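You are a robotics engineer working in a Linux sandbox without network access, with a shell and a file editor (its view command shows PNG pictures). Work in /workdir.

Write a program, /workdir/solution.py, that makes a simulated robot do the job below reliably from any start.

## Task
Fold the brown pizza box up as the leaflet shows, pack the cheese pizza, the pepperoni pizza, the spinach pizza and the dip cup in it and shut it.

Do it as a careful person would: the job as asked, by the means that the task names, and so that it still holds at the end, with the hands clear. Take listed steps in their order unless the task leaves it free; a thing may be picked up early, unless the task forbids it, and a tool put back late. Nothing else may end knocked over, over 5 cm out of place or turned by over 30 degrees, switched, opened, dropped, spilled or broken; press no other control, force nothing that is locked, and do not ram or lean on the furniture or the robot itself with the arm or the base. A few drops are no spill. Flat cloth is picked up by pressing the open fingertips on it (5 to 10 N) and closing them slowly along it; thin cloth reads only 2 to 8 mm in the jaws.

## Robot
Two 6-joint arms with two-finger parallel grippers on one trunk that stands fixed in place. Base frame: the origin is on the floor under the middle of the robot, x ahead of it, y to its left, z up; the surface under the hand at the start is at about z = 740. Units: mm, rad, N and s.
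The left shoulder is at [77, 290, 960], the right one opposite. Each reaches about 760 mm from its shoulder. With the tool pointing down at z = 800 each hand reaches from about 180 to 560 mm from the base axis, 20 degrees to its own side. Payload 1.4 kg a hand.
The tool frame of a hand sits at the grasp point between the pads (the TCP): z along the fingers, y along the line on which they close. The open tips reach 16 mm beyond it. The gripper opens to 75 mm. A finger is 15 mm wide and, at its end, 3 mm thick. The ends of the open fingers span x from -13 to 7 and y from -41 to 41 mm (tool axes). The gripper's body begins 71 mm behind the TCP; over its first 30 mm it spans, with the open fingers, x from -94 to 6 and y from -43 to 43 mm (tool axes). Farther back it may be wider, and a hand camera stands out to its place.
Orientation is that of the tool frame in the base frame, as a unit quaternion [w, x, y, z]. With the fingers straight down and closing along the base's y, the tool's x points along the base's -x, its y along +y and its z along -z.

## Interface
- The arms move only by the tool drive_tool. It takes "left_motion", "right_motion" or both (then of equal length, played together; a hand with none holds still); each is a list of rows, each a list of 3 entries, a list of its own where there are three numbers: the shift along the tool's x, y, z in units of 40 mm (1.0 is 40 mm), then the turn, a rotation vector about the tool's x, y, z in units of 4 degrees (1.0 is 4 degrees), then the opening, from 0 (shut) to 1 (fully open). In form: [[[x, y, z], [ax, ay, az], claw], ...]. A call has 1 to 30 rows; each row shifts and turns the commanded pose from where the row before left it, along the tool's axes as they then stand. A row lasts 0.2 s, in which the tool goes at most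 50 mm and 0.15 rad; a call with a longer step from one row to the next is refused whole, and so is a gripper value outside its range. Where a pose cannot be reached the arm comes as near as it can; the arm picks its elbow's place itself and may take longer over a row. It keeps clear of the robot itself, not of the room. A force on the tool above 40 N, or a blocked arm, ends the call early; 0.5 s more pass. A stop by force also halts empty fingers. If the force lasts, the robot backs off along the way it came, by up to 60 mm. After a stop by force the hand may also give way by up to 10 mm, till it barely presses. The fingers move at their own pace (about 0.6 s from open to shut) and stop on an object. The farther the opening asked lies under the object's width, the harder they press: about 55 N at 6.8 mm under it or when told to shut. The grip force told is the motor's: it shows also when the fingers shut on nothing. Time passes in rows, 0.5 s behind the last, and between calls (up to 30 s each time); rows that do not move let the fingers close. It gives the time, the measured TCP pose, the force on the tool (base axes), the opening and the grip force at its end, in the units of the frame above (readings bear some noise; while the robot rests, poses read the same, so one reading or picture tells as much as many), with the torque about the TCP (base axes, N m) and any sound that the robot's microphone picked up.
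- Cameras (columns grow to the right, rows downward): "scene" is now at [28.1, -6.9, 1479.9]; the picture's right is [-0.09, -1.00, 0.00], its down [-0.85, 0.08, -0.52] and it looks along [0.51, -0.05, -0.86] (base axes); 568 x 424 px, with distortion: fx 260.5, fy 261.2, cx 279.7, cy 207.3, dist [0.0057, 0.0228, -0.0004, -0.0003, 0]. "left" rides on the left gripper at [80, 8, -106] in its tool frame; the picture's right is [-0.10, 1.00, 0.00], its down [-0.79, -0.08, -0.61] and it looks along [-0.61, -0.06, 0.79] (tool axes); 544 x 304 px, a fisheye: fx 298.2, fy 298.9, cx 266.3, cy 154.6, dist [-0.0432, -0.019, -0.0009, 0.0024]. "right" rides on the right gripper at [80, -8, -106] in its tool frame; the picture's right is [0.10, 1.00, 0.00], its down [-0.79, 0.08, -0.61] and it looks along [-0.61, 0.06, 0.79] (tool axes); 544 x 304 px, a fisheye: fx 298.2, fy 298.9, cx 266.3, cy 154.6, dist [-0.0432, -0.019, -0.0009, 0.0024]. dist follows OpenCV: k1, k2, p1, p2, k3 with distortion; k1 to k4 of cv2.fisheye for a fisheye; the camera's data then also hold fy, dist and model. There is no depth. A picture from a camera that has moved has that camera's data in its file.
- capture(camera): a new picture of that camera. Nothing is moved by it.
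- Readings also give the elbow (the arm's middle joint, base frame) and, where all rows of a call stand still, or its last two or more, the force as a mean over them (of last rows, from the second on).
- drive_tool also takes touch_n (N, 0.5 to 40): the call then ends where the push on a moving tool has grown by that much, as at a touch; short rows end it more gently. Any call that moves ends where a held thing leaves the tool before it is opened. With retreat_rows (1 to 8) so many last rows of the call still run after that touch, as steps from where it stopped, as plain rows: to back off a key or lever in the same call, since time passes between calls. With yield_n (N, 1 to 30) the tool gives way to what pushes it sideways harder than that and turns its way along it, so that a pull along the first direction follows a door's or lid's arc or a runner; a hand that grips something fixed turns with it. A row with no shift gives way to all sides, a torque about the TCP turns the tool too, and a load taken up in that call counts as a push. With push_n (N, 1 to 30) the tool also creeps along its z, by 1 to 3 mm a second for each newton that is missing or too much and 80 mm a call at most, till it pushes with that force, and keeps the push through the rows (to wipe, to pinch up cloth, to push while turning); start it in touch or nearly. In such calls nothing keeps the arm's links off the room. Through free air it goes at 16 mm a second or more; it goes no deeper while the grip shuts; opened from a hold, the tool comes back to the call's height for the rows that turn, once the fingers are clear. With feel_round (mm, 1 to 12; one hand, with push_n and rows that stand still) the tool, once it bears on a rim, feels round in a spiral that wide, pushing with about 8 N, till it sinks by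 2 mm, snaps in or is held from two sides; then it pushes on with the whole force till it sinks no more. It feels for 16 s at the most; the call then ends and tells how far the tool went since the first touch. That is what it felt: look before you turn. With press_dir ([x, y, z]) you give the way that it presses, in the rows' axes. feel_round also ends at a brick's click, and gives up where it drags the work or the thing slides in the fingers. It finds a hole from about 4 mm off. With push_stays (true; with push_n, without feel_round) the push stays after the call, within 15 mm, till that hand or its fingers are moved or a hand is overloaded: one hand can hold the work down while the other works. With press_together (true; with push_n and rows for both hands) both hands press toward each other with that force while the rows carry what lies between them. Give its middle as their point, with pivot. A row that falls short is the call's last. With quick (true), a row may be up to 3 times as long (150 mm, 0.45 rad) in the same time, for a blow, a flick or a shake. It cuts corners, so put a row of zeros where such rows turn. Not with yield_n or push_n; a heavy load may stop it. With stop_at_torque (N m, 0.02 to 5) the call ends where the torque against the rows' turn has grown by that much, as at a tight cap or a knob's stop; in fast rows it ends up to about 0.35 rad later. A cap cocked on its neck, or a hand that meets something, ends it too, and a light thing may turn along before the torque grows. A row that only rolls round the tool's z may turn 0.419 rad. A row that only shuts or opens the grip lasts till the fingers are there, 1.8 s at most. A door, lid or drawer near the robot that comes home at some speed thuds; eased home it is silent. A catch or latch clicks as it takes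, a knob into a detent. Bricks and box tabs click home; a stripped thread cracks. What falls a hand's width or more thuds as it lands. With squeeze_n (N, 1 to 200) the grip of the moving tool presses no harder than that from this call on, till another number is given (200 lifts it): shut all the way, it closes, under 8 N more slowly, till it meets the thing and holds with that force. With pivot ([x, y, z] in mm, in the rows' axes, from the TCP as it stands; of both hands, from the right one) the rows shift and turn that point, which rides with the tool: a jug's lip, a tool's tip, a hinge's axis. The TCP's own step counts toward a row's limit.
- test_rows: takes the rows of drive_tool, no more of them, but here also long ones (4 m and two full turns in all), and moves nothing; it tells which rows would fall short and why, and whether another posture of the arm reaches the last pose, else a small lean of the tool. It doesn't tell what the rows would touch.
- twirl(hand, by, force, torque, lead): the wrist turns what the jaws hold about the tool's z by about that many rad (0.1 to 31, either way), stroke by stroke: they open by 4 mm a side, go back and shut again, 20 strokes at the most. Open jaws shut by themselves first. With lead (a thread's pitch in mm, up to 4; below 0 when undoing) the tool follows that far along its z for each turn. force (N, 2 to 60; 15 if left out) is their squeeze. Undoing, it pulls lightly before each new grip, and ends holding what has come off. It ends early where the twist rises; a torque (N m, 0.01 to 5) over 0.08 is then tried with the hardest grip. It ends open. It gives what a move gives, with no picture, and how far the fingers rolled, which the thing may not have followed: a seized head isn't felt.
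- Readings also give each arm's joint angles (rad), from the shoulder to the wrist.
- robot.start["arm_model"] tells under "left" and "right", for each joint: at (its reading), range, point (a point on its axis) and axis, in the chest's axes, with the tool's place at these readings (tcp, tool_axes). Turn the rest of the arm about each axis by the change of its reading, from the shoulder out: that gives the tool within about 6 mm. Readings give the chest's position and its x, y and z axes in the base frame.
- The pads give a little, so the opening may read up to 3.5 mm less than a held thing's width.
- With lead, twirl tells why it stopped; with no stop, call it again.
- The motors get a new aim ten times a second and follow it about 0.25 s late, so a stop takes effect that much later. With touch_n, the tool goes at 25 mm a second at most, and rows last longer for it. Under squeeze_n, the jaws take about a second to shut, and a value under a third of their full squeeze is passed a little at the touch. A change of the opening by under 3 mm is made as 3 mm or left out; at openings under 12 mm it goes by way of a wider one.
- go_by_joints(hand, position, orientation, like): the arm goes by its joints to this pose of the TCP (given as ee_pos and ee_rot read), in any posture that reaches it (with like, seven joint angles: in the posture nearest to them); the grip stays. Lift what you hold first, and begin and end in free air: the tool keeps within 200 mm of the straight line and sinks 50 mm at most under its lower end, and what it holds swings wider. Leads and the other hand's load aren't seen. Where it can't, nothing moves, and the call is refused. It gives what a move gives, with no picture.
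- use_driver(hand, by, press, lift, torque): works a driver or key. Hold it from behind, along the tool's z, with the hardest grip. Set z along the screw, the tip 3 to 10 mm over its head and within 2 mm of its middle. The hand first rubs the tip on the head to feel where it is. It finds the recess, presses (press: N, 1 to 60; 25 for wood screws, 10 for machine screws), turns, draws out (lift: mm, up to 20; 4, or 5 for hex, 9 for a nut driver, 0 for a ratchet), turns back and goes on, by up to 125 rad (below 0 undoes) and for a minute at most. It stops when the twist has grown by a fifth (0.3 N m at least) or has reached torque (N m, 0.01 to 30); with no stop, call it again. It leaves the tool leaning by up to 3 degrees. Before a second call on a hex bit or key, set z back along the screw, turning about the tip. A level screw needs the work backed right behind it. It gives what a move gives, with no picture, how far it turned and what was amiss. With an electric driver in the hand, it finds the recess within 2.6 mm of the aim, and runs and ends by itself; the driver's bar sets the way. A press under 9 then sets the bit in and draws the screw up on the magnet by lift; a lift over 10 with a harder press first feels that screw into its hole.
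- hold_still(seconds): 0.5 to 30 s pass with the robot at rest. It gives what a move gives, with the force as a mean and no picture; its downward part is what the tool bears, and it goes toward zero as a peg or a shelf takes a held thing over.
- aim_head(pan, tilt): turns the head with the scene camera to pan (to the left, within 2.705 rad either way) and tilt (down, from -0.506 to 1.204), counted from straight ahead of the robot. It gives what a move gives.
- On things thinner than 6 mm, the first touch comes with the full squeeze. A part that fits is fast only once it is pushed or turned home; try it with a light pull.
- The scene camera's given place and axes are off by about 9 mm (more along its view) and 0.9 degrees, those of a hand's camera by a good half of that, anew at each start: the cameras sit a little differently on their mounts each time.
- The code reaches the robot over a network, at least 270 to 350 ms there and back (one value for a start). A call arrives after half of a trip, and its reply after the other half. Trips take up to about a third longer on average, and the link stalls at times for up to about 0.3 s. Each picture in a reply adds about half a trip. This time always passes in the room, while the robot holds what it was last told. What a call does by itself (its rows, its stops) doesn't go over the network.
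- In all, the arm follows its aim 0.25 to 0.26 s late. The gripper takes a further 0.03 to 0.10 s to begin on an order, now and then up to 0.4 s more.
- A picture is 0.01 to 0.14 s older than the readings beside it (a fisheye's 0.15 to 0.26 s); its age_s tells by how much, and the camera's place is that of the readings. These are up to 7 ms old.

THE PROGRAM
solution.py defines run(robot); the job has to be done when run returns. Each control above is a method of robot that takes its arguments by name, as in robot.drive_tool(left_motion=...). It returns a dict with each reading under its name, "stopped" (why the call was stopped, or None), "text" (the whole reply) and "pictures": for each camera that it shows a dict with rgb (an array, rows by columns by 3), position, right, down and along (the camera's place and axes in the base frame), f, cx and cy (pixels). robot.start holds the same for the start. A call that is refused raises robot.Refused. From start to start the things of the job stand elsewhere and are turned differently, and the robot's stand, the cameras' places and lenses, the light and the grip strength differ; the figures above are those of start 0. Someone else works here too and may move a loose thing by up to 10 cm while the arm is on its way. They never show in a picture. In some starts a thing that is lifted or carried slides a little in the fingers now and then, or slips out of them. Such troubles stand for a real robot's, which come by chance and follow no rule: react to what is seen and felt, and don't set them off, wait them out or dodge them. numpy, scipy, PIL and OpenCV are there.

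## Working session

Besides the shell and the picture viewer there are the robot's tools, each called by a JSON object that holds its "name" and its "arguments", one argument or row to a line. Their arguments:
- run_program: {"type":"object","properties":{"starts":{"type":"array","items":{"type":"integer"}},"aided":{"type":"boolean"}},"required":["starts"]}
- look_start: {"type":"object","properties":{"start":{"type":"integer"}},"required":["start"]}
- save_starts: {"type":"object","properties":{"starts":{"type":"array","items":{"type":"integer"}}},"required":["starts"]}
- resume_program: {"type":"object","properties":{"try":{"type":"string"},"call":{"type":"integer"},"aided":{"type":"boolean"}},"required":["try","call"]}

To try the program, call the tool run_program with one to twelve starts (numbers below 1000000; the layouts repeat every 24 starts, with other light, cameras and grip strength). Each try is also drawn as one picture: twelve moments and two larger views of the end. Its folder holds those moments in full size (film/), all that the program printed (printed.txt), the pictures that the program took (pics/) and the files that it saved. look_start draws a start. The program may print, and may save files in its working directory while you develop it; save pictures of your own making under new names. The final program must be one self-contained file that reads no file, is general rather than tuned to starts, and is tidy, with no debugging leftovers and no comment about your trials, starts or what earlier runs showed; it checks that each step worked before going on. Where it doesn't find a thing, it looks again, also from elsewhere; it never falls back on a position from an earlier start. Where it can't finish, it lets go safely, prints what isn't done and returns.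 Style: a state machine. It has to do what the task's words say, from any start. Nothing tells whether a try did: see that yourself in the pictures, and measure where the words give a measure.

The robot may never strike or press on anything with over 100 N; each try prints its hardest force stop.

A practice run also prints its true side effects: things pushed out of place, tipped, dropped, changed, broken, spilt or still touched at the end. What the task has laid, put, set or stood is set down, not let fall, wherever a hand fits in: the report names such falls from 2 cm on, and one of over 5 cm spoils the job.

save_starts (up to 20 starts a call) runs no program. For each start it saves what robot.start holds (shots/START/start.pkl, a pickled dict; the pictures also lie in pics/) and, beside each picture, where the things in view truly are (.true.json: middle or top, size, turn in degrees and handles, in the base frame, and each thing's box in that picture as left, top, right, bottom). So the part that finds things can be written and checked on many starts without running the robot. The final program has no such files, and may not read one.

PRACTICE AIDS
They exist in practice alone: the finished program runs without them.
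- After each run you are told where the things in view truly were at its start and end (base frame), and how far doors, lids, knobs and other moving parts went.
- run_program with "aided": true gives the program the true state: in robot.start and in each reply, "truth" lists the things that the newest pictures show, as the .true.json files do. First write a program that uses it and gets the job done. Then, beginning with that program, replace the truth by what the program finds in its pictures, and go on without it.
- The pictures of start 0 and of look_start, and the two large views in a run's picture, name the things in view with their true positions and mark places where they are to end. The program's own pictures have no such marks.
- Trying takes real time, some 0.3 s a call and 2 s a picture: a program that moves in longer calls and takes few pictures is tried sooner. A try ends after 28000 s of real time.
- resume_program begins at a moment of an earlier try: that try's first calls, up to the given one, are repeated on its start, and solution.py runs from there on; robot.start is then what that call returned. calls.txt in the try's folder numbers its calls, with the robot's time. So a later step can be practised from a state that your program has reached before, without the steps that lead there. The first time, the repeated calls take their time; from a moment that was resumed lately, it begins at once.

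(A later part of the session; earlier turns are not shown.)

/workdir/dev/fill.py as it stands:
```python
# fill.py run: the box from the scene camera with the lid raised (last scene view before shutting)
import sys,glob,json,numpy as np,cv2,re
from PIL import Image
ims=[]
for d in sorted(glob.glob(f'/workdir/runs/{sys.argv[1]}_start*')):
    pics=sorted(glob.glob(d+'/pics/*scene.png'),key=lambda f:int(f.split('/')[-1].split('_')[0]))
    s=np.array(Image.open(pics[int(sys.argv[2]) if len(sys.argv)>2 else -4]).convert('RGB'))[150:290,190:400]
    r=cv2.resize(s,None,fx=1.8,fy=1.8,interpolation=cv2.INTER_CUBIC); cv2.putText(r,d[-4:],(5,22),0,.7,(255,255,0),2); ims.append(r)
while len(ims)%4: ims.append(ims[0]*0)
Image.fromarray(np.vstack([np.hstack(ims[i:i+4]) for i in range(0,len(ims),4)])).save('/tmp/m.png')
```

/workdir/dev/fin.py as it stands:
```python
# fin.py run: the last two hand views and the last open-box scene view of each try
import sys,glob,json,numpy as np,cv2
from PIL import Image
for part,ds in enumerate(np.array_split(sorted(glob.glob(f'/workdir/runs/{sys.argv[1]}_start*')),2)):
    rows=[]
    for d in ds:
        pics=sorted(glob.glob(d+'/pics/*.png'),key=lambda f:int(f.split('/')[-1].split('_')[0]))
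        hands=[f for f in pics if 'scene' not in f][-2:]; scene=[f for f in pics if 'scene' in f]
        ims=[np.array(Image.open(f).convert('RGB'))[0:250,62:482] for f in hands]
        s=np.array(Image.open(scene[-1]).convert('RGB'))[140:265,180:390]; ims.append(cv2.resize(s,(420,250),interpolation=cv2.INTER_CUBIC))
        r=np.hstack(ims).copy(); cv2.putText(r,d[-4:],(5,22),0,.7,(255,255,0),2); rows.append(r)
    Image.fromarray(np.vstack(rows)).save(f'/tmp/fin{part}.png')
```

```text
truly, parts that move: brown pizza box lid flap turns from 90 (shut) to 0 (open) degrees: 0 at the start, 0 to 106.6 on the way, 86.7 at the end; brown pizza box inner wall turns from 90 (shut) to 0 (open) degrees: 0 at the start, 0 to 110 on the way, 88.7 at the end; brown pizza box wall top turns from 90 (shut) to 0 (open) degrees: -0 at the start, -0 to 98.1 on the way, 90.5 at the end; brown pizza box left front ear turns from 90 (shut) to 0 (open) degrees: -0 at the start, -48.8 to 150.8 on the way, 89.6 at the end; brown pizza box front wall turns from 90 (shut) to 0 (open) degrees: -0 at the start, -0 to 90.6 on the way, 89.4 at the end; brown pizza box left lid wing turns from 90 (shut) to 0 (open) degrees: 0 at the start, 0 to 158.6 on the way, 94.2 at the end; brown pizza box right front ear turns from 90 (shut) to 0 (open) degrees: -0 at the start, -72 to 149.8 on the way, 89.6 at the end; brown pizza box lid turns from 90 (shut) to 0 (open) degrees: 0 at the start, -1.2 to 92.9 on the way, 92.9 at the end
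[5 calibrate] [46 shift] [66 side] got 94/95 -41/-40 -42/-41
[104 side] got 91/90 -28/-26 -26/-26
[135 ear] got 87/86 93/92
[165 ear] got 87/85 91/91
[194 front] got 51/52 60/54 1/2
[230 tuck] #244 heard: click, click
got 91/89 76/90 95/89
[260 seat] [270 ear] got 80/79
[298 ear] got 93/91
[325 ear] got 90/88
[352 flap] got 23/22
[382 lid] got 34/33 0/0
[419 lid_back] got 0/0 2/0
[443 wing] got 89/89
[480 wing] got 97/95
[509 flap] got 60/59
[537 pack] [559 pack] [580 pack] [602 pack] [622 lid] got 29/33 5/0
[657 shut] got 95/-99 81/89 65/90
[688 press_lid] got 95/-99 82/93 64/87
[702 finish] The box is folded, packed and shut.
[702 None]

start 7210: the program ran to its end; ended at 2388 s after 775 calls; force stops 0; side effects: none; picture: runs/101_start7210/film.png
truly, at the start (base frame, mm): brown pizza box middle [379.0, -66.0, 741.0], turned 11.0 degrees; cheese pizza middle [440.0, 418.0, 760.0], turned 7.0 degrees; brown pizza box inside top [379.0, -64.0, 743.0], turned 11.0 degrees; pepperoni pizza middle [405.0, -429.0, 760.0], turned -26.0 degrees; spinach pizza middle [429.0, 517.0, 760.0], turned 87.0 degrees; dip cup middle [496.0, -388.0, 762.0], turned -66.0 degrees; brown pizza box left front ear middle [289.0, -208.0, 741.0], turned to -0.0 degrees (shut 90.0, open 0.0); brown pizza box front wall middle [402.0, -184.0, 741.0], turned to -0.0 degrees (shut 90.0, open 0.0); brown pizza box wall top middle [408.0, -211.0, 741.0], turned to -0.0 degrees (shut 90.0, open 0.0); brown pizza box inner wall middle [413.0, -237.0, 741.0], turned to 0.0 degrees (shut 90.0, open 0.0); serving board middle [435.0, 467.0, 746.0], turned 7.0 degrees; brown pizza box left side middle [265.0, -88.0, 741.0], turned to 0.0 degrees (shut 90.0, open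 0.0); brown pizza box right front ear middle [516.0, -163.0, 741.0], turned to -0.0 degrees (shut 90.0, open 0.0); brown pizza box right side middle [492.0, -43.0, 741.0], turned to 0.0 degrees (shut 90.0, open 0.0); brown pizza box lid flap middle [312.0, 275.0, 741.0], turned to 0.0 degrees (shut 90.0, open 0.0); serving board middle [450.0, -408.0, 746.0], turned -66.0 degrees
truly, at the end (base frame, mm): brown pizza box middle [404.0, -98.0, 741.0], turned 0.0 degrees; cheese pizza middle [364.0, -54.0, 751.0], turned -49.0 degrees; brown pizza box inside top [404.0, -97.0, 743.0], turned 0.0 degrees; pepperoni pizza middle [360.0, -135.0, 751.0], turned 32.0 degrees; spinach pizza middle [443.0, -54.0, 751.0], turned -77.0 degrees; dip cup middle [443.0, -133.0, 753.0], turned 72.0 degrees; serving board middle [435.0, 467.0, 746.0], turned 7.0 degrees; serving board middle [450.0, -409.0, 746.0], turned -66.0 degrees; brown pizza box wall top middle [403.0, -192.0, 790.0], turned to 89.8 degrees (shut 90.0, open 0.0); brown pizza box front wall middle [403.0, -195.0, 766.0], turned to 89.4 degrees (shut 90.0, open 0.0); brown pizza box inner wall middle [403.0, -188.0, 766.0], turned to 89.4 degrees (shut 90.0, open 0.0); brown pizza box lid flap middle [404.0, -184.0, 770.0], turned to 87.1 degrees (shut 90.0, open 0.0)
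truly, parts that move: brown pizza box left front ear turns from 90 (shut) to 0 (open) degrees: -0 at the start, -28 to 145.4 on the way, 89.6 at the end; brown pizza box front wall turns from 90 (shut) to 0 (open) degrees: -0 at the start, -0 to 90.6 on the way, 89.4 at the end; brown pizza box wall top turns from 90 (shut) to 0 (open) degrees: -0 at the start, -0 to 98.6 on the way, 89.8 at the end; brown pizza box inner wall turns from 90 (shut) to 0 (open) degrees: 0 at the start, 0 to 110.6 on the way, 89.4 at the end; brown pizza box left side turns from 90 (shut) to 0 (open) degrees: 0 at the start, 0 to 146.7 on the way, 89.2 at the end; brown pizza box right front ear turns from 90 (shut) to 0 (open) degrees: -0 at the start, -65.3 to 150.4 on the way, 89.6 at the end; brown pizza box right side turns from 90 (shut) to 0 (open) degrees: 0 at the start, 0 to 156.7 on the way, 89.2 at the end; brown pizza box lid flap turns from 90 (shut) to 0 (open) degrees: 0 at the start, 0 to 105.6 on the way, 87.1 at the end
[6 calibrate] [47 shift] [67 shift] [88 side] got 93/93 -36/-35 -36/-35
[125 side] got 89/88 -13/-13 -13/-13
[162 ear] got 89/87 94/92
[195 ear] got 85/84 88/88
[229 front] got 50/52 58/56 0/2
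[264 tuck] #282 heard: click, click
got 91/89 78/90 95/89
[298 seat] [309 ear] got 86/85
[335 ear] got 90/89
[367 shift] [388 flap] got 41/36
[418 lid] got 39/39 0/0
[454 lid_back] got 0/0 0/0
[478 wing] got 81/76
[514 wing] make_fold: the finger has slipped off the card
got 96/95
[540 wing] got 98/98
[579 flap] got 64/62
[606 pack] [628 pack] [649 pack] [671 pack] [692 lid] got 32/33 2/0
[729 shut] got 95/87 83/90 67/88
[761 press_lid] got 95/-99 84/92 67/87
[775 finish] The box is folded, packed and shut.
[775 None]

start 7211: the program ran to its end; ended at 2656 s after 848 calls; force stops 0; side effects: none; picture: runs/101_start7211/film.png
truly, at the start (base frame, mm): brown pizza box middle [413.0, -70.0, 741.0], turned 4.0 degrees; cheese pizza middle [599.0, 459.0, 760.0], turned 46.0 degrees; brown pizza box inside top [413.0, -68.0, 743.0], turned 4.0 degrees; pepperoni pizza middle [579.0, -386.0, 760.0], turned 114.0 degrees; spinach pizza middle [527.0, 529.0, 760.0], turned 126.0 degrees; dip cup middle [483.0, -358.0, 762.0], turned 74.0 degrees; brown pizza box left side middle [298.0, -77.0, 741.0], turned to 0.0 degrees (shut 90.0, open 0.0); brown pizza box left front ear middle [306.0, -200.0, 741.0], turned to -0.0 degrees (shut 90.0, open 0.0); brown pizza box front wall middle [421.0, -191.0, 741.0], turned to -0.0 degrees (shut 90.0, open 0.0); brown pizza box wall top middle [423.0, -218.0, 741.0], turned to -0.0 degrees (shut 90.0, open 0.0); brown pizza box inner wall middle [425.0, -245.0, 741.0], turned to 0.0 degrees (shut 90.0, open 0.0); brown pizza box left back ear middle [290.0, 42.0, 741.0], turned to 0.0 degrees (shut 90.0, open 0.0); brown pizza box back wall middle [406.0, 50.0, 741.0], turned to -0.0 degrees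 (shut 90.0, open 0.0); brown pizza box right front ear middle [537.0, -185.0, 741.0], turned to -0.0 degrees (shut 90.0, open 0.0); brown pizza box right side middle [529.0, -63.0, 741.0], turned to 0.0 degrees (shut 90.0, open 0.0); serving board middle [563.0, 494.0, 746.0], turned 46.0 degrees
truly, at the end (base frame, mm): brown pizza box middle [402.0, -79.0, 741.0], turned 3.0 degrees; serving board middle [563.0, 494.0, 746.0], turned 46.0 degrees; serving board middle [531.0, -372.0, 746.0], turned 74.0 degrees; brown pizza box left front ear middle [344.0, -175.0, 766.0], turned to 89.6 degrees (shut 90.0, open 0.0); brown pizza box wall top middle [406.0, -173.0, 790.0], turned to 79.9 degrees (shut 90.0, open 0.0); brown pizza box front wall middle [406.0, -176.0, 766.0], turned to 89.5 degrees (shut 90.0, open 0.0); brown pizza box inner wall middle [406.0, -169.0, 767.0], turned to 99.1 degrees (shut 90.0, open 0.0)
truly, parts that move: brown pizza box left side turns from 90 (shut) to 0 (open) degrees: 0 at the start, 0 to 152.9 on the way, 89.3 at the end; brown pizza box left front ear turns from 90 (shut) to 0 (open) degrees: -0 at the start, -52.9 to 149.1 on the way, 89.6 at the end; brown pizza box front wall turns from 90 (shut) to 0 (open) degrees: -0 at the start, -0 to 90.6 on the way, 89.5 at the end; brown pizza box wall top turns from 90 (shut) to 0 (open) degrees: -0 at the start, -0 to 98.3 on the way, 79.9 at the end; brown pizza box inner wall turns from 90 (shut) to 0 (open) degrees: 0 at the start, 0 to 110.8 on the way, 99.1 at the end; brown pizza box left back ear turns from 90 (shut) to 0 (open) degrees: 0 at the start, -52.8 to 148.4 on the way, 89.6 at the end; brown pizza box back wall turns from 90 (shut) to 0 (open) degrees: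 -0 at the start, -0.7 to 90.6 on the way, 87.5 at the end; brown pizza box right front ear turns from 90 (shut) to 0 (open) degrees: -0 at the start, -35.1 to 146.8 on the way, 89.9 at the end
[6 calibrate] [47 shift] [69 side] make_fold: the finger has slipped off the card
got 1/0 0/0 2/0
[101 side] make_fold: the finger has slipped off the card
got 10/10 1/0 3/0
[135 shift] [155 shift] [177 side] got 88/88 -17/-17 -15/-17
[217 side] got 92/91 -30/-28 -26/-28
[250 ear] got 89/88 89/89
[277 ear] got 87/85 92/91
[305 front] got 52/52 59/57 0/2
[340 tuck] #358 heard: click, click
got 92/90 79/79 95/100
[371 seat] [382 ear] got 84/83
[408 ear] got 90/89
[435 ear] got 89/89
[463 flap] got 27/22
[496 lid] got 34/33 0/0
[533 lid_back] got 1/0 0/0
[557 wing] got 69/77
[594 wing] make_fold: the finger has slipped off the card
got 98/95
[621 wing] got 97/96
[652 flap] got 64/59
[677 pack] [699 pack] [724 pack] [746 pack] [767 lid] got 32/31 0/0
[803 shut] got 94/87 82/88 116/90
[834 press_lid] got 88/88 93/93 54/86
[848 finish] The box is folded, packed and shut.
[848 None]

start 7213: the program ran to its end; ended at 2609 s after 845 calls; force stops 0; side effects: none; picture: runs/101_start7213/film.png
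truly, at the start (base frame, mm): brown pizza box middle [415.0, -120.0, 741.0], turned 16.0 degrees; cheese pizza middle [473.0, 366.0, 760.0], turned 41.0 degrees; brown pizza box inside top [414.0, -118.0, 743.0], turned 16.0 degrees; pepperoni pizza middle [462.0, -565.0, 760.0], turned 25.0 degrees; spinach pizza middle [407.0, 441.0, 760.0], turned 121.0 degrees; dip cup middle [488.0, -468.0, 762.0], turned -15.0 degrees; serving board middle [440.0, 404.0, 746.0], turned 41.0 degrees; brown pizza box left front ear middle [337.0, -270.0, 741.0], turned to -0.0 degrees (shut 90.0, open 0.0); brown pizza box left side middle [304.0, -152.0, 741.0], turned to 0.0 degrees (shut 90.0, open 0.0); brown pizza box front wall middle [448.0, -236.0, 741.0], turned to -0.0 degrees (shut 90.0, open 0.0); brown pizza box wall top middle [455.0, -263.0, 741.0], turned to -0.0 degrees (shut 90.0, open 0.0); brown pizza box inner wall middle [463.0, -288.0, 741.0], turned to 0.0 degrees (shut 90.0, open 0.0); brown pizza box lid flap middle [319.0, 214.0, 741.0], turned to 0.0 degrees (shut 90.0, open 0.0); brown pizza box left back ear middle [271.0, -36.0, 741.0], turned to 0.0 degrees (shut 90.0, open 0.0); brown pizza box back wall middle [381.0, -4.0, 741.0], turned to -0.0 degrees (shut 90.0, open 0.0); brown pizza box right front ear middle [559.0, -206.0, 741.0], turned to -0.0 degrees (shut 90.0, open 0.0)
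truly, at the end (base frame, mm): brown pizza box middle [425.0, -140.0, 741.0], turned 0.0 degrees; cheese pizza middle [380.0, -96.0, 751.0], turned -3.0 degrees; brown pizza box inside top [425.0, -138.0, 743.0], turned 0.0 degrees; pepperoni pizza middle [381.0, -178.0, 751.0], turned 138.0 degrees; spinach pizza middle [463.0, -99.0, 751.0], turned 56.0 degrees; dip cup middle [465.0, -182.0, 753.0], turned 37.0 degrees; serving board middle [475.0, -517.0, 746.0], turned -15.0 degrees; serving board middle [440.0, 404.0, 746.0], turned 41.0 degrees; brown pizza box wall top middle [424.0, -234.0, 790.0], turned to 89.8 degrees (shut 90.0, open 0.0); brown pizza box front wall middle [424.0, -237.0, 766.0], turned to 89.4 degrees (shut 90.0, open 0.0); brown pizza box inner wall middle [424.0, -230.0, 766.0], turned to 89.4 degrees (shut 90.0, open 0.0); brown pizza box lid flap middle [424.0, -225.0, 770.0], turned to 86.9 degrees (shut 90.0, open 0.0); brown pizza box right front ear middle [486.0, -234.0, 766.0], turned to 89.6 degrees (shut 90.0, open 0.0)
truly, parts that move: brown pizza box left front ear turns from 90 (shut) to 0 (open) degrees: -0 at the start, -27.9 to 152.7 on the way, 89.6 at the end; brown pizza box left side turns from 90 (shut) to 0 (open) degrees: 0 at the start, 0 to 146.6 on the way, 89.2 at the end; brown pizza box front wall turns from 90 (shut) to 0 (open) degrees: -0 at the start, -0 to 90.6 on the way, 89.4 at the end; brown pizza box wall top turns from 90 (shut) to 0 (open) degrees: -0 at the start, -0 to 98.4 on the way, 89.8 at the end; brown pizza box inner wall turns from 90 (shut) to 0 (open) degrees: 0 at the start, 0 to 110.4 on the way, 89.4 at the end; brown pizza box lid flap turns from 90 (shut) to 0 (open) degrees: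 0 at the start, 0 to 109.2 on the way, 86.9 at the end; brown pizza box left back ear turns from 90 (shut) to 0 (open) degrees: 0 at the start, -27.9 to 148.2 on the way, 89.4 at the end; brown pizza box back wall turns from 90 (shut) to 0 (open) degrees: -0 at the start, -0.5 to 90.5 on the way, 87.4 at the end
[6 calibrate] [47 shift] [67 shift] [87 side] [87 make_room] [87 shift] [108 side] make_fold: the finger has slipped off the card
got 2/3 -1/0 1/0
[143 side] got 95/94 -41/-39 -39/-39
[185 side] got 88/87 -12/-13 -13/-13
[224 ear] got 87/87 92/92
[254 ear] got 85/85 88/88
[281 front] got 50/52 57/55 2/2
[316 tuck] #331 heard: click, click
got 89/90 83/80 95/100
[345 seat] [355 ear] got 89/88
[381 ear] got 92/89
[411 flap] got 27/25
[441 lid] got 32/32 0/-1
[477 lid_back] got 0/0 1/0
[500 wing] make_fold: the finger has slipped off the card
got 4/3
[537 wing] got 96/96
[576 wing] make_fold: the finger has slipped off the card
got 2/0
[605 wing] got 97/96
[643 flap] got 64/61
[669 pack] [691 pack] [719 pack] [741 pack] [761 lid] got 32/35 4/0
[797 shut] got 89/-99 87/88 103/90
[831 press_lid] got 89/87 90/93 90/87
[845 finish] The box is folded, packed and shut.
[845 None]

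start 7215: the program ran to its end; ended at 2475 s after 793 calls; force stops 0; side effects: none; picture: runs/101_start7215/film.png
truly, at the start (base frame, mm): brown pizza box middle [383.0, -132.0, 741.0], turned 19.0 degrees; cheese pizza middle [348.0, 320.0, 760.0], turned -67.0 degrees; brown pizza box inside top [382.0, -131.0, 743.0], turned 19.0 degrees; pepperoni pizza middle [419.0, -471.0, 760.0], turned -163.0 degrees; spinach pizza middle [440.0, 360.0, 760.0], turned 13.0 degrees; dip cup middle [380.0, -564.0, 762.0], turned 157.0 degrees; brown pizza box left front ear middle [314.0, -286.0, 741.0], turned to -0.0 degrees (shut 90.0, open 0.0); brown pizza box front wall middle [423.0, -246.0, 741.0], turned to -0.0 degrees (shut 90.0, open 0.0); brown pizza box wall top middle [432.0, -272.0, 741.0], turned to -0.0 degrees (shut 90.0, open 0.0); brown pizza box left side middle [274.0, -171.0, 741.0], turned to 0.0 degrees (shut 90.0, open 0.0); brown pizza box inner wall middle [441.0, -297.0, 741.0], turned to 0.0 degrees (shut 90.0, open 0.0); brown pizza box lid middle [304.0, 91.0, 741.0], turned to 0.0 degrees (shut 90.0, open 0.0); brown pizza box left lid wing middle [204.0, 59.0, 741.0], turned to 0.0 degrees (shut 90.0, open 0.0); brown pizza box back wall middle [343.0, -18.0, 741.0], turned to -0.0 degrees (shut 90.0, open 0.0); brown pizza box left back ear middle [234.0, -57.0, 741.0], turned to 0.0 degrees (shut 90.0, open 0.0); brown pizza box right front ear middle [532.0, -209.0, 741.0], turned to -0.0 degrees (shut 90.0, open 0.0)
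truly, at the end (base frame, mm): brown pizza box middle [398.0, -147.0, 741.0], turned -3.0 degrees; cheese pizza middle [358.0, -102.0, 751.0], turned -111.0 degrees; brown pizza box inside top [398.0, -145.0, 743.0], turned -3.0 degrees; pepperoni pizza middle [355.0, -183.0, 751.0], turned -103.0 degrees; spinach pizza middle [440.0, -107.0, 751.0], turned 2.0 degrees; dip cup middle [438.0, -186.0, 753.0], turned 153.0 degrees; serving board middle [399.0, -518.0, 746.0], turned 157.0 degrees; serving board middle [394.0, 340.0, 746.0], turned -67.0 degrees; brown pizza box wall top middle [392.0, -240.0, 790.0], turned to 80.7 degrees (shut 90.0, open 0.0); brown pizza box front wall middle [392.0, -243.0, 766.0], turned to 89.5 degrees (shut 90.0, open 0.0); brown pizza box inner wall middle [392.0, -236.0, 767.0], turned to 98.4 degrees (shut 90.0, open 0.0); brown pizza box lid flap middle [392.0, -232.0, 772.0], turned to 87.6 degrees (shut 90.0, open 0.0)
truly, parts that move: brown pizza box left front ear turns from 90 (shut) to 0 (open) degrees: -0 at the start, -25.8 to 148.6 on the way, 89.6 at the end; brown pizza box front wall turns from 90 (shut) to 0 (open) degrees: -0 at the start, -0 to 90.6 on the way, 89.5 at the end; brown pizza box wall top turns from 90 (shut) to 0 (open) degrees: -0 at the start, -0 to 98.7 on the way, 80.7 at the end; brown pizza box left side turns from 90 (shut) to 0 (open) degrees: 0 at the start, 0 to 145.4 on the way, 89.1 at the end; brown pizza box inner wall turns from 90 (shut) to 0 (open) degrees: 0 at the start, 0 to 111.4 on the way, 98.4 at the end; brown pizza box lid turns from 90 (shut) to 0 (open) degrees: 0 at the start, -1.6 to 91.9 on the way, 91.9 at the end; brown pizza box left lid wing turns from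 90 (shut) to 0 (open) degrees: 0 at the start, 0 to 154.7 on the way, 91.9 at the end; brown pizza box back wall turns from 90 (shut) to 0 (open) degrees: -0 at the start, -0 to 90.5 on the way, 87.3 at the end
[6 calibrate] [47 shift] [67 shift] [88 shift] [108 side] got 95/94 -39/-38 -39/-38
[146 shift] [168 side] got 86/87 -11/-12 -9/-12
[204 ear] got 87/88 92/92
[234 ear] got 87/86 87/87
[261 front] got 52/52 54/55 4/2
[296 tuck] got 90/90 82/80 87/99
[324 seat] #331 heard: click, click
[336 ear] got 86/85
[366 ear] got 91/90
[394 flap] got 27/27
[426 lid] got 31/31 0/-1
[465 lid_back] got 0/0 1/0
[491 wing] got 96/93
[524 wing] make_fold: a move ended early: stopped in row 3 (left hand): the arm was blocked (hand on something outside); the commanded pose is now the measured one
got 22/21
[561 wing] got 92/92
[595 flap] got 64/63
[622 pack] [644 pack] [665 pack] [687 pack] [708 lid] got 35/35 0/0
[745 shut] got 95/87 82/89 115/89
[779 press_lid] got 89/87 90/92 123/88
[793 finish] The box is folded, packed and shut.
[793 None]

start 7218: the program ran to its end; ended at 2392 s after 769 calls; force stops 0; side effects: none; picture: runs/101_start7218/film.png
truly, at the start (base frame, mm): brown pizza box middle [430.0, -139.0, 741.0], turned 22.0 degrees; cheese pizza middle [414.0, 321.0, 760.0], turned 88.0 degrees; brown pizza box inside top [429.0, -137.0, 743.0], turned 22.0 degrees; pepperoni pizza middle [406.0, -433.0, 760.0], turned -71.0 degrees; spinach pizza middle [314.0, 324.0, 760.0], turned 168.0 degrees; dip cup middle [500.0, -469.0, 762.0], turned -111.0 degrees; brown pizza box left side middle [322.0, -182.0, 741.0], turned to 0.0 degrees (shut 90.0, open 0.0); brown pizza box left front ear middle [369.0, -295.0, 741.0], turned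 to -0.0 degrees (shut 90.0, open 0.0); brown pizza box front wall middle [475.0, -250.0, 741.0], turned to -0.0 degrees (shut 90.0, open 0.0); brown pizza box wall top middle [485.0, -276.0, 741.0], turned to -0.0 degrees (shut 90.0, open 0.0); serving board middle [364.0, 323.0, 746.0], turned 88.0 degrees; brown pizza box inner wall middle [496.0, -301.0, 741.0], turned to 0.0 degrees (shut 90.0, open 0.0); brown pizza box left back ear middle [277.0, -71.0, 741.0], turned to 0.0 degrees (shut 90.0, open 0.0); brown pizza box back wall middle [384.0, -27.0, 741.0], turned to -0.0 degrees (shut 90.0, open 0.0); brown pizza box right side middle [537.0, -95.0, 741.0], turned to 0.0 degrees (shut 90.0, open 0.0); brown pizza box right front ear middle [583.0, -208.0, 741.0], turned to -0.0 degrees (shut 90.0, open 0.0)
truly, at the end (base frame, mm): brown pizza box middle [411.0, -139.0, 741.0], turned -1.0 degrees; serving board middle [453.0, -451.0, 746.0], turned -111.0 degrees; serving board middle [364.0, 323.0, 746.0], turned 88.0 degrees; brown pizza box wall top middle [409.0, -232.0, 790.0], turned to 88.0 degrees (shut 90.0, open 0.0); brown pizza box front wall middle [409.0, -236.0, 766.0], turned to 89.4 degrees (shut 90.0, open 0.0); brown pizza box inner wall middle [409.0, -229.0, 766.0], turned to 91.2 degrees (shut 90.0, open 0.0)
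truly, parts that move: brown pizza box left side turns from 90 (shut) to 0 (open) degrees: 0 at the start, 0 to 157.8 on the way, 89.5 at the end; brown pizza box left front ear turns from 90 (shut) to 0 (open) degrees: -0 at the start, -69 to 149.2 on the way, 89.6 at the end; brown pizza box front wall turns from 90 (shut) to 0 (open) degrees: -0 at the start, -0 to 90.6 on the way, 89.4 at the end; brown pizza box wall top turns from 90 (shut) to 0 (open) degrees: -0 at the start, -0 to 98.3 on the way, 88 at the end; brown pizza box inner wall turns from 90 (shut) to 0 (open) degrees: 0 at the start, 0 to 110.6 on the way, 91.2 at the end; brown pizza box left back ear turns from 90 (shut) to 0 (open) degrees: 0 at the start, -68.9 to 147.5 on the way, 89.5 at the end; brown pizza box back wall turns from 90 (shut) to 0 (open) degrees: -0 at the start, -0.7 to 90.5 on the way, 87.5 at the end; brown pizza box right side turns from 90 (shut) to 0 (open) degrees: 0 at the start, 0 to 159.2 on the way, 89.5 at the end
[6 calibrate] [47 shift] [67 shift] [87 shift] [106 side] got 96/95 -40/-42 -43/-42
[146 shift] [165 side] got 93/94 -37/-38 -38/-38
[203 ear] got 87/93 92/92
[232 ear] got 86/85 92/92
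[260 front] got 52/52 59/56 0/2
[295 tuck] #310 heard: click, click
got 89/90 81/80 95/100
[324 seat] [334 ear] got 86/85
[361 ear] got 89/88
[388 flap] got 23/25
[418 lid] got 31/33 2/0
[454 lid_back] got 0/0 0/0
[478 wing] got 69/70
[514 wing] got 100/102
[545 wing] got 92/92
[579 flap] got 59/60
[604 pack] [626 pack] [647 pack] [669 pack] [689 lid] got 33/34 1/0
[724 shut] got 95/87 88/92 50/88
[755 press_lid] got 95/88 83/94 54/86
[769 finish] The box is folded, packed and shut.
[769 None]

start 7219: the program ran to its end; ended at 2805 s after 924 calls; force stops 0; side effects: none; picture: runs/101_start7219/film.png
truly, at the start (base frame, mm): brown pizza box middle [525.0, -142.0, 741.0], turned 18.0 degrees; cheese pizza middle [516.0, 361.0, 760.0], turned 122.0 degrees; brown pizza box inside top [525.0, -140.0, 743.0], turned 18.0 degrees; pepperoni pizza middle [553.0, -434.0, 760.0], turned 178.0 degrees; spinach pizza middle [431.0, 308.0, 760.0], turned -158.0 degrees; dip cup middle [486.0, -508.0, 762.0], turned 138.0 degrees; brown pizza box left side middle [415.0, -178.0, 741.0], turned to 0.0 degrees (shut 90.0, open 0.0); brown pizza box left lid wing middle [350.0, 52.0, 741.0], turned to 0.0 degrees (shut 90.0, open 0.0); brown pizza box left front ear middle [454.0, -294.0, 741.0], turned to -0.0 degrees (shut 90.0, open 0.0); brown pizza box left back ear middle [378.0, -64.0, 741.0], turned to 0.0 degrees (shut 90.0, open 0.0); brown pizza box lid middle [451.0, 82.0, 741.0], turned to 0.0 degrees (shut 90.0, open 0.0); brown pizza box lid flap middle [416.0, 188.0, 741.0], turned to 0.0 degrees (shut 90.0, open 0.0); brown pizza box front wall middle [563.0, -257.0, 741.0], turned to -0.0 degrees (shut 90.0, open 0.0);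 brown pizza box back wall middle [487.0, -27.0, 741.0], turned to -0.0 degrees (shut 90.0, open 0.0); brown pizza box wall top middle [572.0, -283.0, 741.0], turned to -0.0 degrees (shut 90.0, open 0.0); brown pizza box inner wall middle [580.0, -308.0, 741.0], turned to 0.0 degrees (shut 90.0, open 0.0)
truly, at the end (base frame, mm): brown pizza box middle [444.0, -149.0, 741.0], turned -1.0 degrees; cheese pizza middle [402.0, -107.0, 751.0], turned 78.0 degrees; brown pizza box inside top [444.0, -147.0, 743.0], turned -1.0 degrees; pepperoni pizza middle [398.0, -187.0, 751.0], turned -135.0 degrees; spinach pizza middle [487.0, -108.0, 751.0], turned 128.0 degrees; dip cup middle [482.0, -188.0, 753.0], turned 121.0 degrees; serving board middle [519.0, -471.0, 746.0], turned 138.0 degrees; serving board middle [473.0, 334.0, 746.0], turned 122.0 degrees; brown pizza box wall top middle [443.0, -242.0, 790.0], turned to 89.7 degrees (shut 90.0, open 0.0); brown pizza box front wall middle [443.0, -246.0, 766.0], turned to 89.4 degrees (shut 90.0, open 0.0); brown pizza box inner wall middle [443.0, -238.0, 766.0], turned to 89.4 degrees (shut 90.0, open 0.0); brown pizza box lid flap middle [443.0, -234.0, 769.0], turned to 86.8 degrees (shut 90.0, open 0.0)
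truly, parts that move: brown pizza box left side turns from 90 (shut) to 0 (open) degrees: 0 at the start, -1 to 152 on the way, 89.2 at the end; brown pizza box left lid wing turns from 90 (shut) to 0 (open) degrees: 0 at the start, 0 to 153.9 on the way, 91.8 at the end; brown pizza box left front ear turns from 90 (shut) to 0 (open) degrees: -0 at the start, -49.9 to 148.7 on the way, 89.6 at the end; brown pizza box left back ear turns from 90 (shut) to 0 (open) degrees: 0 at the start, -49.9 to 149 on the way, 89.4 at the end; brown pizza box lid turns from 90 (shut) to 0 (open) degrees: 0 at the start, -1.9 to 92.8 on the way, 92.8 at the end; brown pizza box lid flap turns from 90 (shut) to 0 (open) degrees: 0 at the start, 0 to 116.6 on the way, 86.8 at the end; brown pizza box front wall turns from 90 (shut) to 0 (open) degrees: -0 at the start, -0 to 90.6 on the way, 89.4 at the end; brown pizza box back wall turns from 90 (shut) to 0 (open) degrees: -0 at the start, -0.1 to 90.5 on the way, 87.4 at the end
[6 calibrate] [47 shift] [67 shift] [87 side] [87 make_room] [87 shift] [107 side] [107 make_room] [107 shift] [126 side] make_fold: the finger has slipped off the card
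got 1/0 0/0 0/0
[163 side] make_fold: the finger has slipped off the card
got 1/0 0/0 0/0
[199 side] [199 make_room] [199 shift] [221 side] make_fold: the finger has slipped off the card
got 1/1 1/0 0/0
[256 side] got 94/94 -38/-38 -36/-38
[297 side] got 91/91 -25/-26 -26/-26
[328 ear] got 96/93 92/92
[358 ear] got 87/86 93/91
[385 front] got 54/52 58/46 0/15
[419 tuck] got 89/90 81/79 93/100
[448 seat] #453 heard: click, click
[459 ear] got 85/84
[487 ear] got 91/89
[515 flap] got 24/24
[546 lid] got 34/34 0/0
[583 lid_back] got 0/0 0/0
[607 wing] got 73/72
[644 wing] got 99/99
[672 wing] got 93/92
[705 flap] got 60/59
[732 shift] [752 pack] [774 pack] [795 pack] [817 pack] [837 lid] got 37/37 0/0
[873 shut] got 89/87 88/90 54/89
[910 press_lid] got 86/87 94/93 111/87
[924 finish] The box is folded, packed and shut.
[924 None]

start 7220: the program ran to its end; ended at 2554 s after 848 calls; force stops 1, the hardest at 40 N; side effects: none; picture: runs/101_start7220/film.png
truly, at the start (base frame, mm): brown pizza box middle [391.0, 47.0, 741.0], turned -150.0 degrees; cheese pizza middle [578.0, 297.0, 760.0], turned -74.0 degrees; brown pizza box inside top [392.0, 46.0, 743.0], turned -150.0 degrees; pepperoni pizza middle [604.0, -421.0, 760.0], turned 154.0 degrees; spinach pizza middle [674.0, 325.0, 760.0], turned 6.0 degrees; dip cup middle [513.0, -462.0, 762.0], turned 114.0 degrees; serving board middle [558.0, -442.0, 746.0], turned 114.0 degrees; brown pizza box inner wall middle [305.0, 200.0, 741.0], turned to 0.0 degrees (shut 90.0, open 0.0); brown pizza box wall top middle [318.0, 176.0, 741.0], turned to -0.0 degrees (shut 90.0, open 0.0); brown pizza box left front ear middle [431.0, 211.0, 741.0], turned to -0.0 degrees (shut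 90.0, open 0.0); brown pizza box front wall middle [332.0, 152.0, 741.0], turned to -0.0 degrees (shut 90.0, open 0.0); brown pizza box right lid wing middle [418.0, -213.0, 741.0], turned to 0.0 degrees (shut 90.0, open 0.0); brown pizza box right front ear middle [231.0, 97.0, 741.0], turned to -0.0 degrees (shut 90.0, open 0.0); brown pizza box lid flap middle [563.0, -255.0, 741.0], turned to 0.0 degrees (shut 90.0, open 0.0); serving board middle [626.0, 311.0, 746.0], turned -74.0 degrees
truly, at the end (base frame, mm): brown pizza box middle [404.0, 93.0, 741.0], turned 180.0 degrees; serving board middle [558.0, -442.0, 746.0], turned 114.0 degrees; brown pizza box wall top middle [405.0, 186.0, 789.0], turned to 90.6 degrees (shut 90.0, open 0.0); brown pizza box right front ear middle [342.0, 187.0, 766.0], turned to 89.6 degrees (shut 90.0, open 0.0); brown pizza box front wall middle [405.0, 190.0, 766.0], turned to 89.4 degrees (shut 90.0, open 0.0); brown pizza box inner wall middle [405.0, 183.0, 766.0], turned to 88.5 degrees (shut 90.0, open 0.0); brown pizza box lid flap middle [405.0, 178.0, 768.0], turned to 86.6 degrees (shut 90.0, open 0.0); serving board middle [626.0, 311.0, 746.0], turned -74.0 degrees
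truly, parts that move: brown pizza box inner wall turns from 90 (shut) to 0 (open) degrees: 0 at the start, 0 to 111 on the way, 88.5 at the end; brown pizza box wall top turns from 90 (shut) to 0 (open) degrees: -0 at the start, -0 to 98.1 on the way, 90.6 at the end; brown pizza box left front ear turns from 90 (shut) to 0 (open) degrees: -0 at the start, -77 to 147.1 on the way, 89.6 at the end; brown pizza box front wall turns from 90 (shut) to 0 (open) degrees: -0 at the start, -0 to 90.6 on the way, 89.4 at the end; brown pizza box right lid wing turns from 90 (shut) to 0 (open) degrees: 0 at the start, 0 to 160.4 on the way, 95.5 at the end; brown pizza box right front ear turns from 90 (shut) to 0 (open) degrees: -0 at the start, -33.3 to 146.6 on the way, 89.6 at the end; brown pizza box lid flap turns from 90 (shut) to 0 (open) degrees: 0 at the start, 0 to 108.9 on the way, 86.6 at the end; brown pizza box left back ear turns from 90 (shut) to 0 (open) degrees: 0 at the start, -76.9 to 141.8 on the way, 89.4 at the end
[5 calibrate] [46 shift] [68 shift] [88 side] make_fold: the finger has slipped off the card
got 3/4 0/0 2/0
[127 shift] [148 side] make_fold: a move ended early: stopped in row 12 (right hand): the force on the tool passed its limit at 40 N (the readings are from after the stop); the commanded pose is now the measured one
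got 54/52 -1/0 0/0
[180 side] got 97/96 -42/-44 -43/-44
[211 shift] [230 side] got 88/88 -16/-16 -16/-16
[267 ear] got 96/92 91/92
[299 ear] got 86/85 89/88
[328 front] got 49/52 62/45 4/16
[363 tuck] got 90/90 82/78 87/100
[391 seat] #397 heard: click, click
[403 ear] got 86/85
[430 ear] got 89/88
[458 flap] got 25/24
[488 lid] got 18/34 21/0
[526 lid_back] got 0/0 1/0
[552 wing] got 70/71
[586 wing] make_fold: the finger has slipped off the card
got 88/89
[615 wing] got 98/96
[653 flap] got 64/64
[680 pack] [701 pack] [723 pack] [744 pack] [765 lid] got 34/36 2/0
[802 shut] got 93/-99 86/92 57/87
[834 press_lid] got 95/-99 88/93 52/87
[848 finish] The box is folded, packed and shut.
[848 None]

start 7221: the program ran to its end; ended at 2315 s after 748 calls; force stops 0; side effects: none; picture: runs/101_start7221/film.png
truly, at the start (base frame, mm): brown pizza box middle [492.0, -14.0, 741.0], turned 167.0 degrees; cheese pizza middle [494.0, 420.0, 760.0], turned 104.0 degrees; brown pizza box inside top [492.0, -16.0, 743.0], turned 167.0 degrees; pepperoni pizza middle [419.0, -482.0, 760.0], turned -36.0 degrees; spinach pizza middle [397.0, 395.0, 760.0], turned -176.0 degrees; dip cup middle [516.0, -458.0, 762.0], turned -76.0 degrees; brown pizza box right back ear middle [353.0, -106.0, 741.0], turned to 0.0 degrees (shut 90.0, open 0.0); brown pizza box right lid wing middle [336.0, -224.0, 741.0], turned to 0.0 degrees (shut 90.0, open 0.0); brown pizza box right front ear middle [407.0, 131.0, 741.0], turned to -0.0 degrees (shut 90.0, open 0.0); brown pizza box right side middle [379.0, 12.0, 741.0], turned to 0.0 degrees (shut 90.0, open 0.0); brown pizza box back wall middle [465.0, -132.0, 741.0], turned to -0.0 degrees (shut 90.0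, open 0.0); brown pizza box lid middle [440.0, -244.0, 741.0], turned to 0.0 degrees (shut 90.0, open 0.0); brown pizza box front wall middle [519.0, 104.0, 741.0], turned to -0.0 degrees (shut 90.0, open 0.0); brown pizza box wall top middle [525.0, 131.0, 741.0], turned to -0.0 degrees (shut 90.0, open 0.0); brown pizza box inner wall middle [531.0, 157.0, 741.0], turned to 0.0 degrees (shut 90.0, open 0.0); brown pizza box lid flap middle [415.0, -353.0, 741.0], turned to 0.0 degrees (shut 90.0, open 0.0)
truly, at the end (base frame, mm): brown pizza box middle [382.0, 88.0, 741.0], turned -180.0 degrees; serving board middle [468.0, -470.0, 746.0], turned -76.0 degrees; serving board middle [445.0, 407.0, 746.0], turned 104.0 degrees; brown pizza box wall top middle [382.0, 182.0, 790.0], turned to 85.4 degrees (shut 90.0, open 0.0); brown pizza box right front ear middle [319.0, 182.0, 766.0], turned to 89.6 degrees (shut 90.0, open 0.0); brown pizza box front wall middle [382.0, 185.0, 766.0], turned to 89.4 degrees (shut 90.0, open 0.0); brown pizza box inner wall middle [382.0, 178.0, 766.0], turned to 93.8 degrees (shut 90.0, open 0.0); brown pizza box lid flap middle [382.0, 174.0, 767.0], turned to 86.4 degrees (shut 90.0, open 0.0)
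truly, parts that move: brown pizza box right back ear turns from 90 (shut) to 0 (open) degrees: 0 at the start, -59 to 150.7 on the way, 89.5 at the end; brown pizza box right lid wing turns from 90 (shut) to 0 (open) degrees: 0 at the start, 0 to 153.9 on the way, 91.5 at the end; brown pizza box right front ear turns from 90 (shut) to 0 (open) degrees: -0 at the start, -59 to 151.7 on the way, 89.6 at the end; brown pizza box right side turns from 90 (shut) to 0 (open) degrees: 0 at the start, 0 to 154.7 on the way, 89.3 at the end; brown pizza box back wall turns from 90 (shut) to 0 (open) degrees: -0 at the start, -0.3 to 90.6 on the way, 87.4 at the end; brown pizza box lid turns from 90 (shut) to 0 (open) degrees: 0 at the start, -2.1 to 93.3 on the way, 93.3 at the end; brown pizza box front wall turns from 90 (shut) to 0 (open) degrees: -0 at the start, -0 to 90.6 on the way, 89.4 at the end; brown pizza box wall top turns from 90 (shut) to 0 (open) degrees: -0 at the start, -0 to 97.7 on the way, 85.4 at the end
[6 calibrate] [48 shift] [70 side] [70 make_room] [70 shift] [89 side] [89 make_room] [89 shift] [109 side] got 88/89 -18/-18 -19/-18
[148 side] got 93/92 -34/-32 -30/-32
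[180 ear] got 91/88 89/89
[207 ear] got 90/89 92/92
[235 front] got 52/52 61/47 2/15
[268 tuck] got 90/90 92/79 59/100
[297 tuck] #307 heard: click, click
got 90/90 94/80 95/99
[325 seat] [336 ear] got 88/86
[362 ear] got 91/90
[390 flap] got 28/22
[423 lid] got 33/34 0/0
[460 lid_back] got 0/0 1/0
[485 wing] got 89/87
[524 wing] got 94/92
[554 flap] got 58/57
[580 pack] [601 pack] [623 pack] [645 pack] [666 lid] got 37/38 0/-1
[701 shut] got 91/87 92/90 46/89
[734 press_lid] got 87/87 93/93 45/86
[748 finish] The box is folded, packed and shut.
[748 None]

start 7222: the program ran to its end; ended at 2264 s after 750 calls; force stops 0; side effects: none; picture: runs/101_start7222/film.png
truly, at the start (base frame, mm): brown pizza box middle [389.0, -41.0, 741.0], turned -6.0 degrees; cheese pizza middle [390.0, 484.0, 760.0], turned -13.0 degrees; brown pizza box inside top [390.0, -39.0, 743.0], turned -6.0 degrees; pepperoni pizza middle [436.0, -376.0, 760.0], turned -164.0 degrees; spinach pizza middle [413.0, 581.0, 760.0], turned 67.0 degrees; dip cup middle [396.0, -468.0, 762.0], turned 156.0 degrees; brown pizza box left front ear middle [262.0, -152.0, 741.0], turned to -0.0 degrees (shut 90.0, open 0.0); serving board middle [402.0, 532.0, 746.0], turned -13.0 degrees; brown pizza box front wall middle [377.0, -161.0, 741.0], turned to -0.0 degrees (shut 90.0, open 0.0); brown pizza box wall top middle [375.0, -189.0, 741.0], turned to -0.0 degrees (shut 90.0, open 0.0); brown pizza box left side middle [274.0, -30.0, 741.0], turned to 0.0 degrees (shut 90.0, open 0.0); brown pizza box inner wall middle [372.0, -215.0, 741.0], turned to 0.0 degrees (shut 90.0, open 0.0); brown pizza box right front ear middle [492.0, -174.0, 741.0], turned to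 -0.0 degrees (shut 90.0, open 0.0); brown pizza box right side middle [505.0, -53.0, 741.0], turned to 0.0 degrees (shut 90.0, open 0.0); brown pizza box left back ear middle [286.0, 90.0, 741.0], turned to 0.0 degrees (shut 90.0, open 0.0); brown pizza box back wall middle [401.0, 79.0, 741.0], turned to -0.0 degrees (shut 90.0, open 0.0)
truly, at the end (base frame, mm): brown pizza box middle [398.0, -93.0, 741.0], turned -2.0 degrees; cheese pizza middle [356.0, -46.0, 751.0], turned -73.0 degrees; brown pizza box inside top [398.0, -91.0, 743.0], turned -2.0 degrees; pepperoni pizza middle [354.0, -121.0, 751.0], turned -100.0 degrees; spinach pizza middle [436.0, -50.0, 751.0], turned -114.0 degrees; dip cup middle [433.0, -124.0, 753.0], turned -48.0 degrees; serving board middle [402.0, 532.0, 746.0], turned -13.0 degrees; serving board middle [416.0, -422.0, 746.0], turned 156.0 degrees; brown pizza box wall top middle [395.0, -186.0, 789.0], turned to 91.4 degrees (shut 90.0, open 0.0); brown pizza box front wall middle [395.0, -190.0, 766.0], turned to 89.4 degrees (shut 90.0, open 0.0); brown pizza box inner wall middle [395.0, -183.0, 766.0], turned to 87.8 degrees (shut 90.0, open 0.0); brown pizza box lid flap middle [395.0, -178.0, 764.0], turned to 85.2 degrees (shut 90.0, open 0.0)
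truly, parts that move: brown pizza box left front ear turns from 90 (shut) to 0 (open) degrees: -0 at the start, -55.6 to 148.8 on the way, 89.6 at the end; brown pizza box front wall turns from 90 (shut) to 0 (open) degrees: -0 at the start, -0.7 to 90.6 on the way, 89.4 at the end; brown pizza box wall top turns from 90 (shut) to 0 (open) degrees: -0 at the start, -0 to 98.4 on the way, 91.4 at the end; brown pizza box left side turns from 90 (shut) to 0 (open) degrees: 0 at the start, 0 to 153.7 on the way, 89.6 at the end; brown pizza box inner wall turns from 90 (shut) to 0 (open) degrees: 0 at the start, 0 to 110.3 on the way, 87.8 at the end; brown pizza box right front ear turns from 90 (shut) to 0 (open) degrees: -0 at the start, -69 to 147.8 on the way, 89.6 at the end; brown pizza box right side turns from 90 (shut) to 0 (open) degrees: 0 at the start, 0 to 157.8 on the way, 89.6 at the end; brown pizza box left back ear turns from 90 (shut) to 0 (open) degrees: 0 at the start, -55.5 to 146.6 on the way, 89.4 at the end
[5 calibrate] [46 shift] [68 side] got 94/94 -37/-38 -39/-38
[107 side] got 92/92 -30/-30 -28/-30
[145 ear] got 97/92 93/92
[175 ear] got 92/86 93/92
[205 shift] [227 front] got 50/52 52/48 14/14
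[264 tuck] #278 heard: click, click
got 90/89 77/89 93/90
[294 seat] [307 shift] [327 ear] got 87/86
[354 ear] got 87/86
[384 flap] got 28/28
[416 lid] got 34/34 0/0
[453 lid_back] got 0/0 0/0
[478 wing] got 89/89
[516 wing] got 95/93
[554 flap] got 60/58
[581 pack] [603 pack] [624 pack] [647 pack] [668 lid] got 33/35 2/0
[706 shut] got 95/88 83/94 57/85
[736 press_lid] got 95/88 86/94 52/85
[750 finish] The box is folded, packed and shut.
[750 None]
```

```bash
cd /workdir; python3 dev/fin.py 101; python3 dev/fill.py 101; PAT='side' python3 dev/slips.py 101 | tail -50
```

```text
{('far side', 'pry'): [11, 8], ('near side', 'pry'): [7, 0], ('flap', 'pry'): [12, 0], ('far wing', 'pry'): [12, 1], ('near wing', 'pry'): [6, 2], ('flap', 'up'): [12, 0], ('near side', 'hang'): [5, 0], ('near wing', 'hang'): [5, 0], ('near wing', 'up'): [2, 0], ('far wing', 'up'): [2, 3], ('far side', 'up'): [1, 0]}
far side pry 101:7202 68 r 547 -84 -60 [-0.19, 0.48, -0.86] 222.0 6 23 14 ok 94/94
far side pry 101:7206 66 r 539 -46 -60 [-0.19, -0.02, -0.98] 330.0 6 23 14 ok 95/94
far side pry 101:7208 66 r 542 -87 -30 [-0.19, 0.48, -0.86] 286.0 6 23 14 ok 94/95
far side pry 101:7210 88 r 556 -80 -60 [-0.19, 0.48, -0.86] 230.0 8 23 14 ok 93/93
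far side pry 101:7211 101 r 544 -66 -60 [-0.21, 0.47, -0.86] 274.0 8 28 8 SLIP 10/10
far side pry 101:7211 177 r 529 -62 -60 [-0.19, 0.25, -0.95] 278.0 9 19 14 ok 88/88
far side pry 101:7211 69 r 546 -71 -30 [-0.21, 0.47, -0.86] 278.0 5 23 8 SLIP 1/0
far side pry 101:7213 108 r 551 -132 0 [-0.19, 0.48, -0.86] 230.0 6 28 8 SLIP 2/3
far side pry 101:7213 143 r 558 -129 -30 [-0.19, 0.48, -0.86] 230.0 6 19 14 ok 95/94
far side pry 101:7215 108 r 550 -159 30 [-0.19, 0.48, -0.86] 226.0 7 23 14 ok 95/94
far side pry 101:7218 106 r 564 -150 0 [-0.19, 0.48, -0.86] 234.0 7 23 14 ok 96/95
far side pry 101:7219 126 r 544 -158 0 [-0.19, 0.48, -0.86] 330.0 5 20 8 SLIP 1/0
far side pry 101:7219 163 r 546 -158 0 [-0.19, 0.48, -0.86] 334.0 6 24 8 SLIP 1/0
far side pry 101:7219 221 r 521 -150 0 [-0.19, -0.02, -0.98] 334.0 7 20 8 SLIP 1/1
far side pry 101:7219 256 r 518 -149 -30 [-0.19, -0.02, -0.98] 331.59999999999997 7 23 14 ok 94/94
far side pry 101:7220 148 l 530 44 -60 [-0.19, -0.48, -0.86] 226.0 7 28 3 SLIP 54/52
far side pry 101:7220 88 l 548 55 -60 [-0.17, -0.48, -0.86] 226.0 6 24 8 SLIP 3/4
far side pry 101:7221 109 l 526 81 0 [-0.19, -0.48, -0.86] 286.0 6 19 14 ok 88/89
far side pry 101:7222 68 r 547 -78 0 [-0.19, 0.48, -0.86] 234.0 6 23 14 ok 94/94
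far side up 101:7220 180 l 523 52 -60 [-0.19, -0.26, -0.95] 226.0   11 ok 97/96
near side hang 101:7206 108 r 242 -50 30 [0.19, 0.26, -0.95] 330.0   11 ok 91/91
near side hang 101:7208 104 l 246 -90 60 [0.19, -0.25, -0.95] 282.0   11 ok 91/90
near side hang 101:7211 217 l 228 -61 -30 [0.19, -0.25, -0.95] 278.0   11 ok 92/91
near side hang 101:7219 297 r 222 -150 60 [0.18, 0.26, -0.95] 330.0   11 ok 91/91
near side hang 101:7221 148 l 227 84 30 [0.19, -0.26, -0.95] 286.0   11 ok 93/92
near side pry 101:7202 108 r 257 -86 60 [0.19, 0.26, -0.95] 222.0 7 23 14 ok 90/89
near side pry 101:7210 125 l 261 -79 -30 [0.19, -0.48, -0.86] 226.0 6 23 14 ok 89/88
near side pry 101:7213 185 l 266 -132 -30 [0.19, -0.48, -0.86] 230.0 9 23 14 ok 88/87
near side pry 101:7215 168 l 248 -144 -30 [0.19, -0.48, -0.86] 226.0 6 23 14 ok 86/87
near side pry 101:7218 165 l 255 -139 -30 [0.19, -0.47, -0.86] 234.0 8 23 14 ok 93/94
near side pry 101:7220 230 l 249 72 30 [0.19, -0.25, -0.95] 226.0 21 23 14 ok 88/88
near side pry 101:7222 107 r 255 -83 30 [0.19, 0.25, -0.95] 234.0 7 23 14 ok 92/92
```

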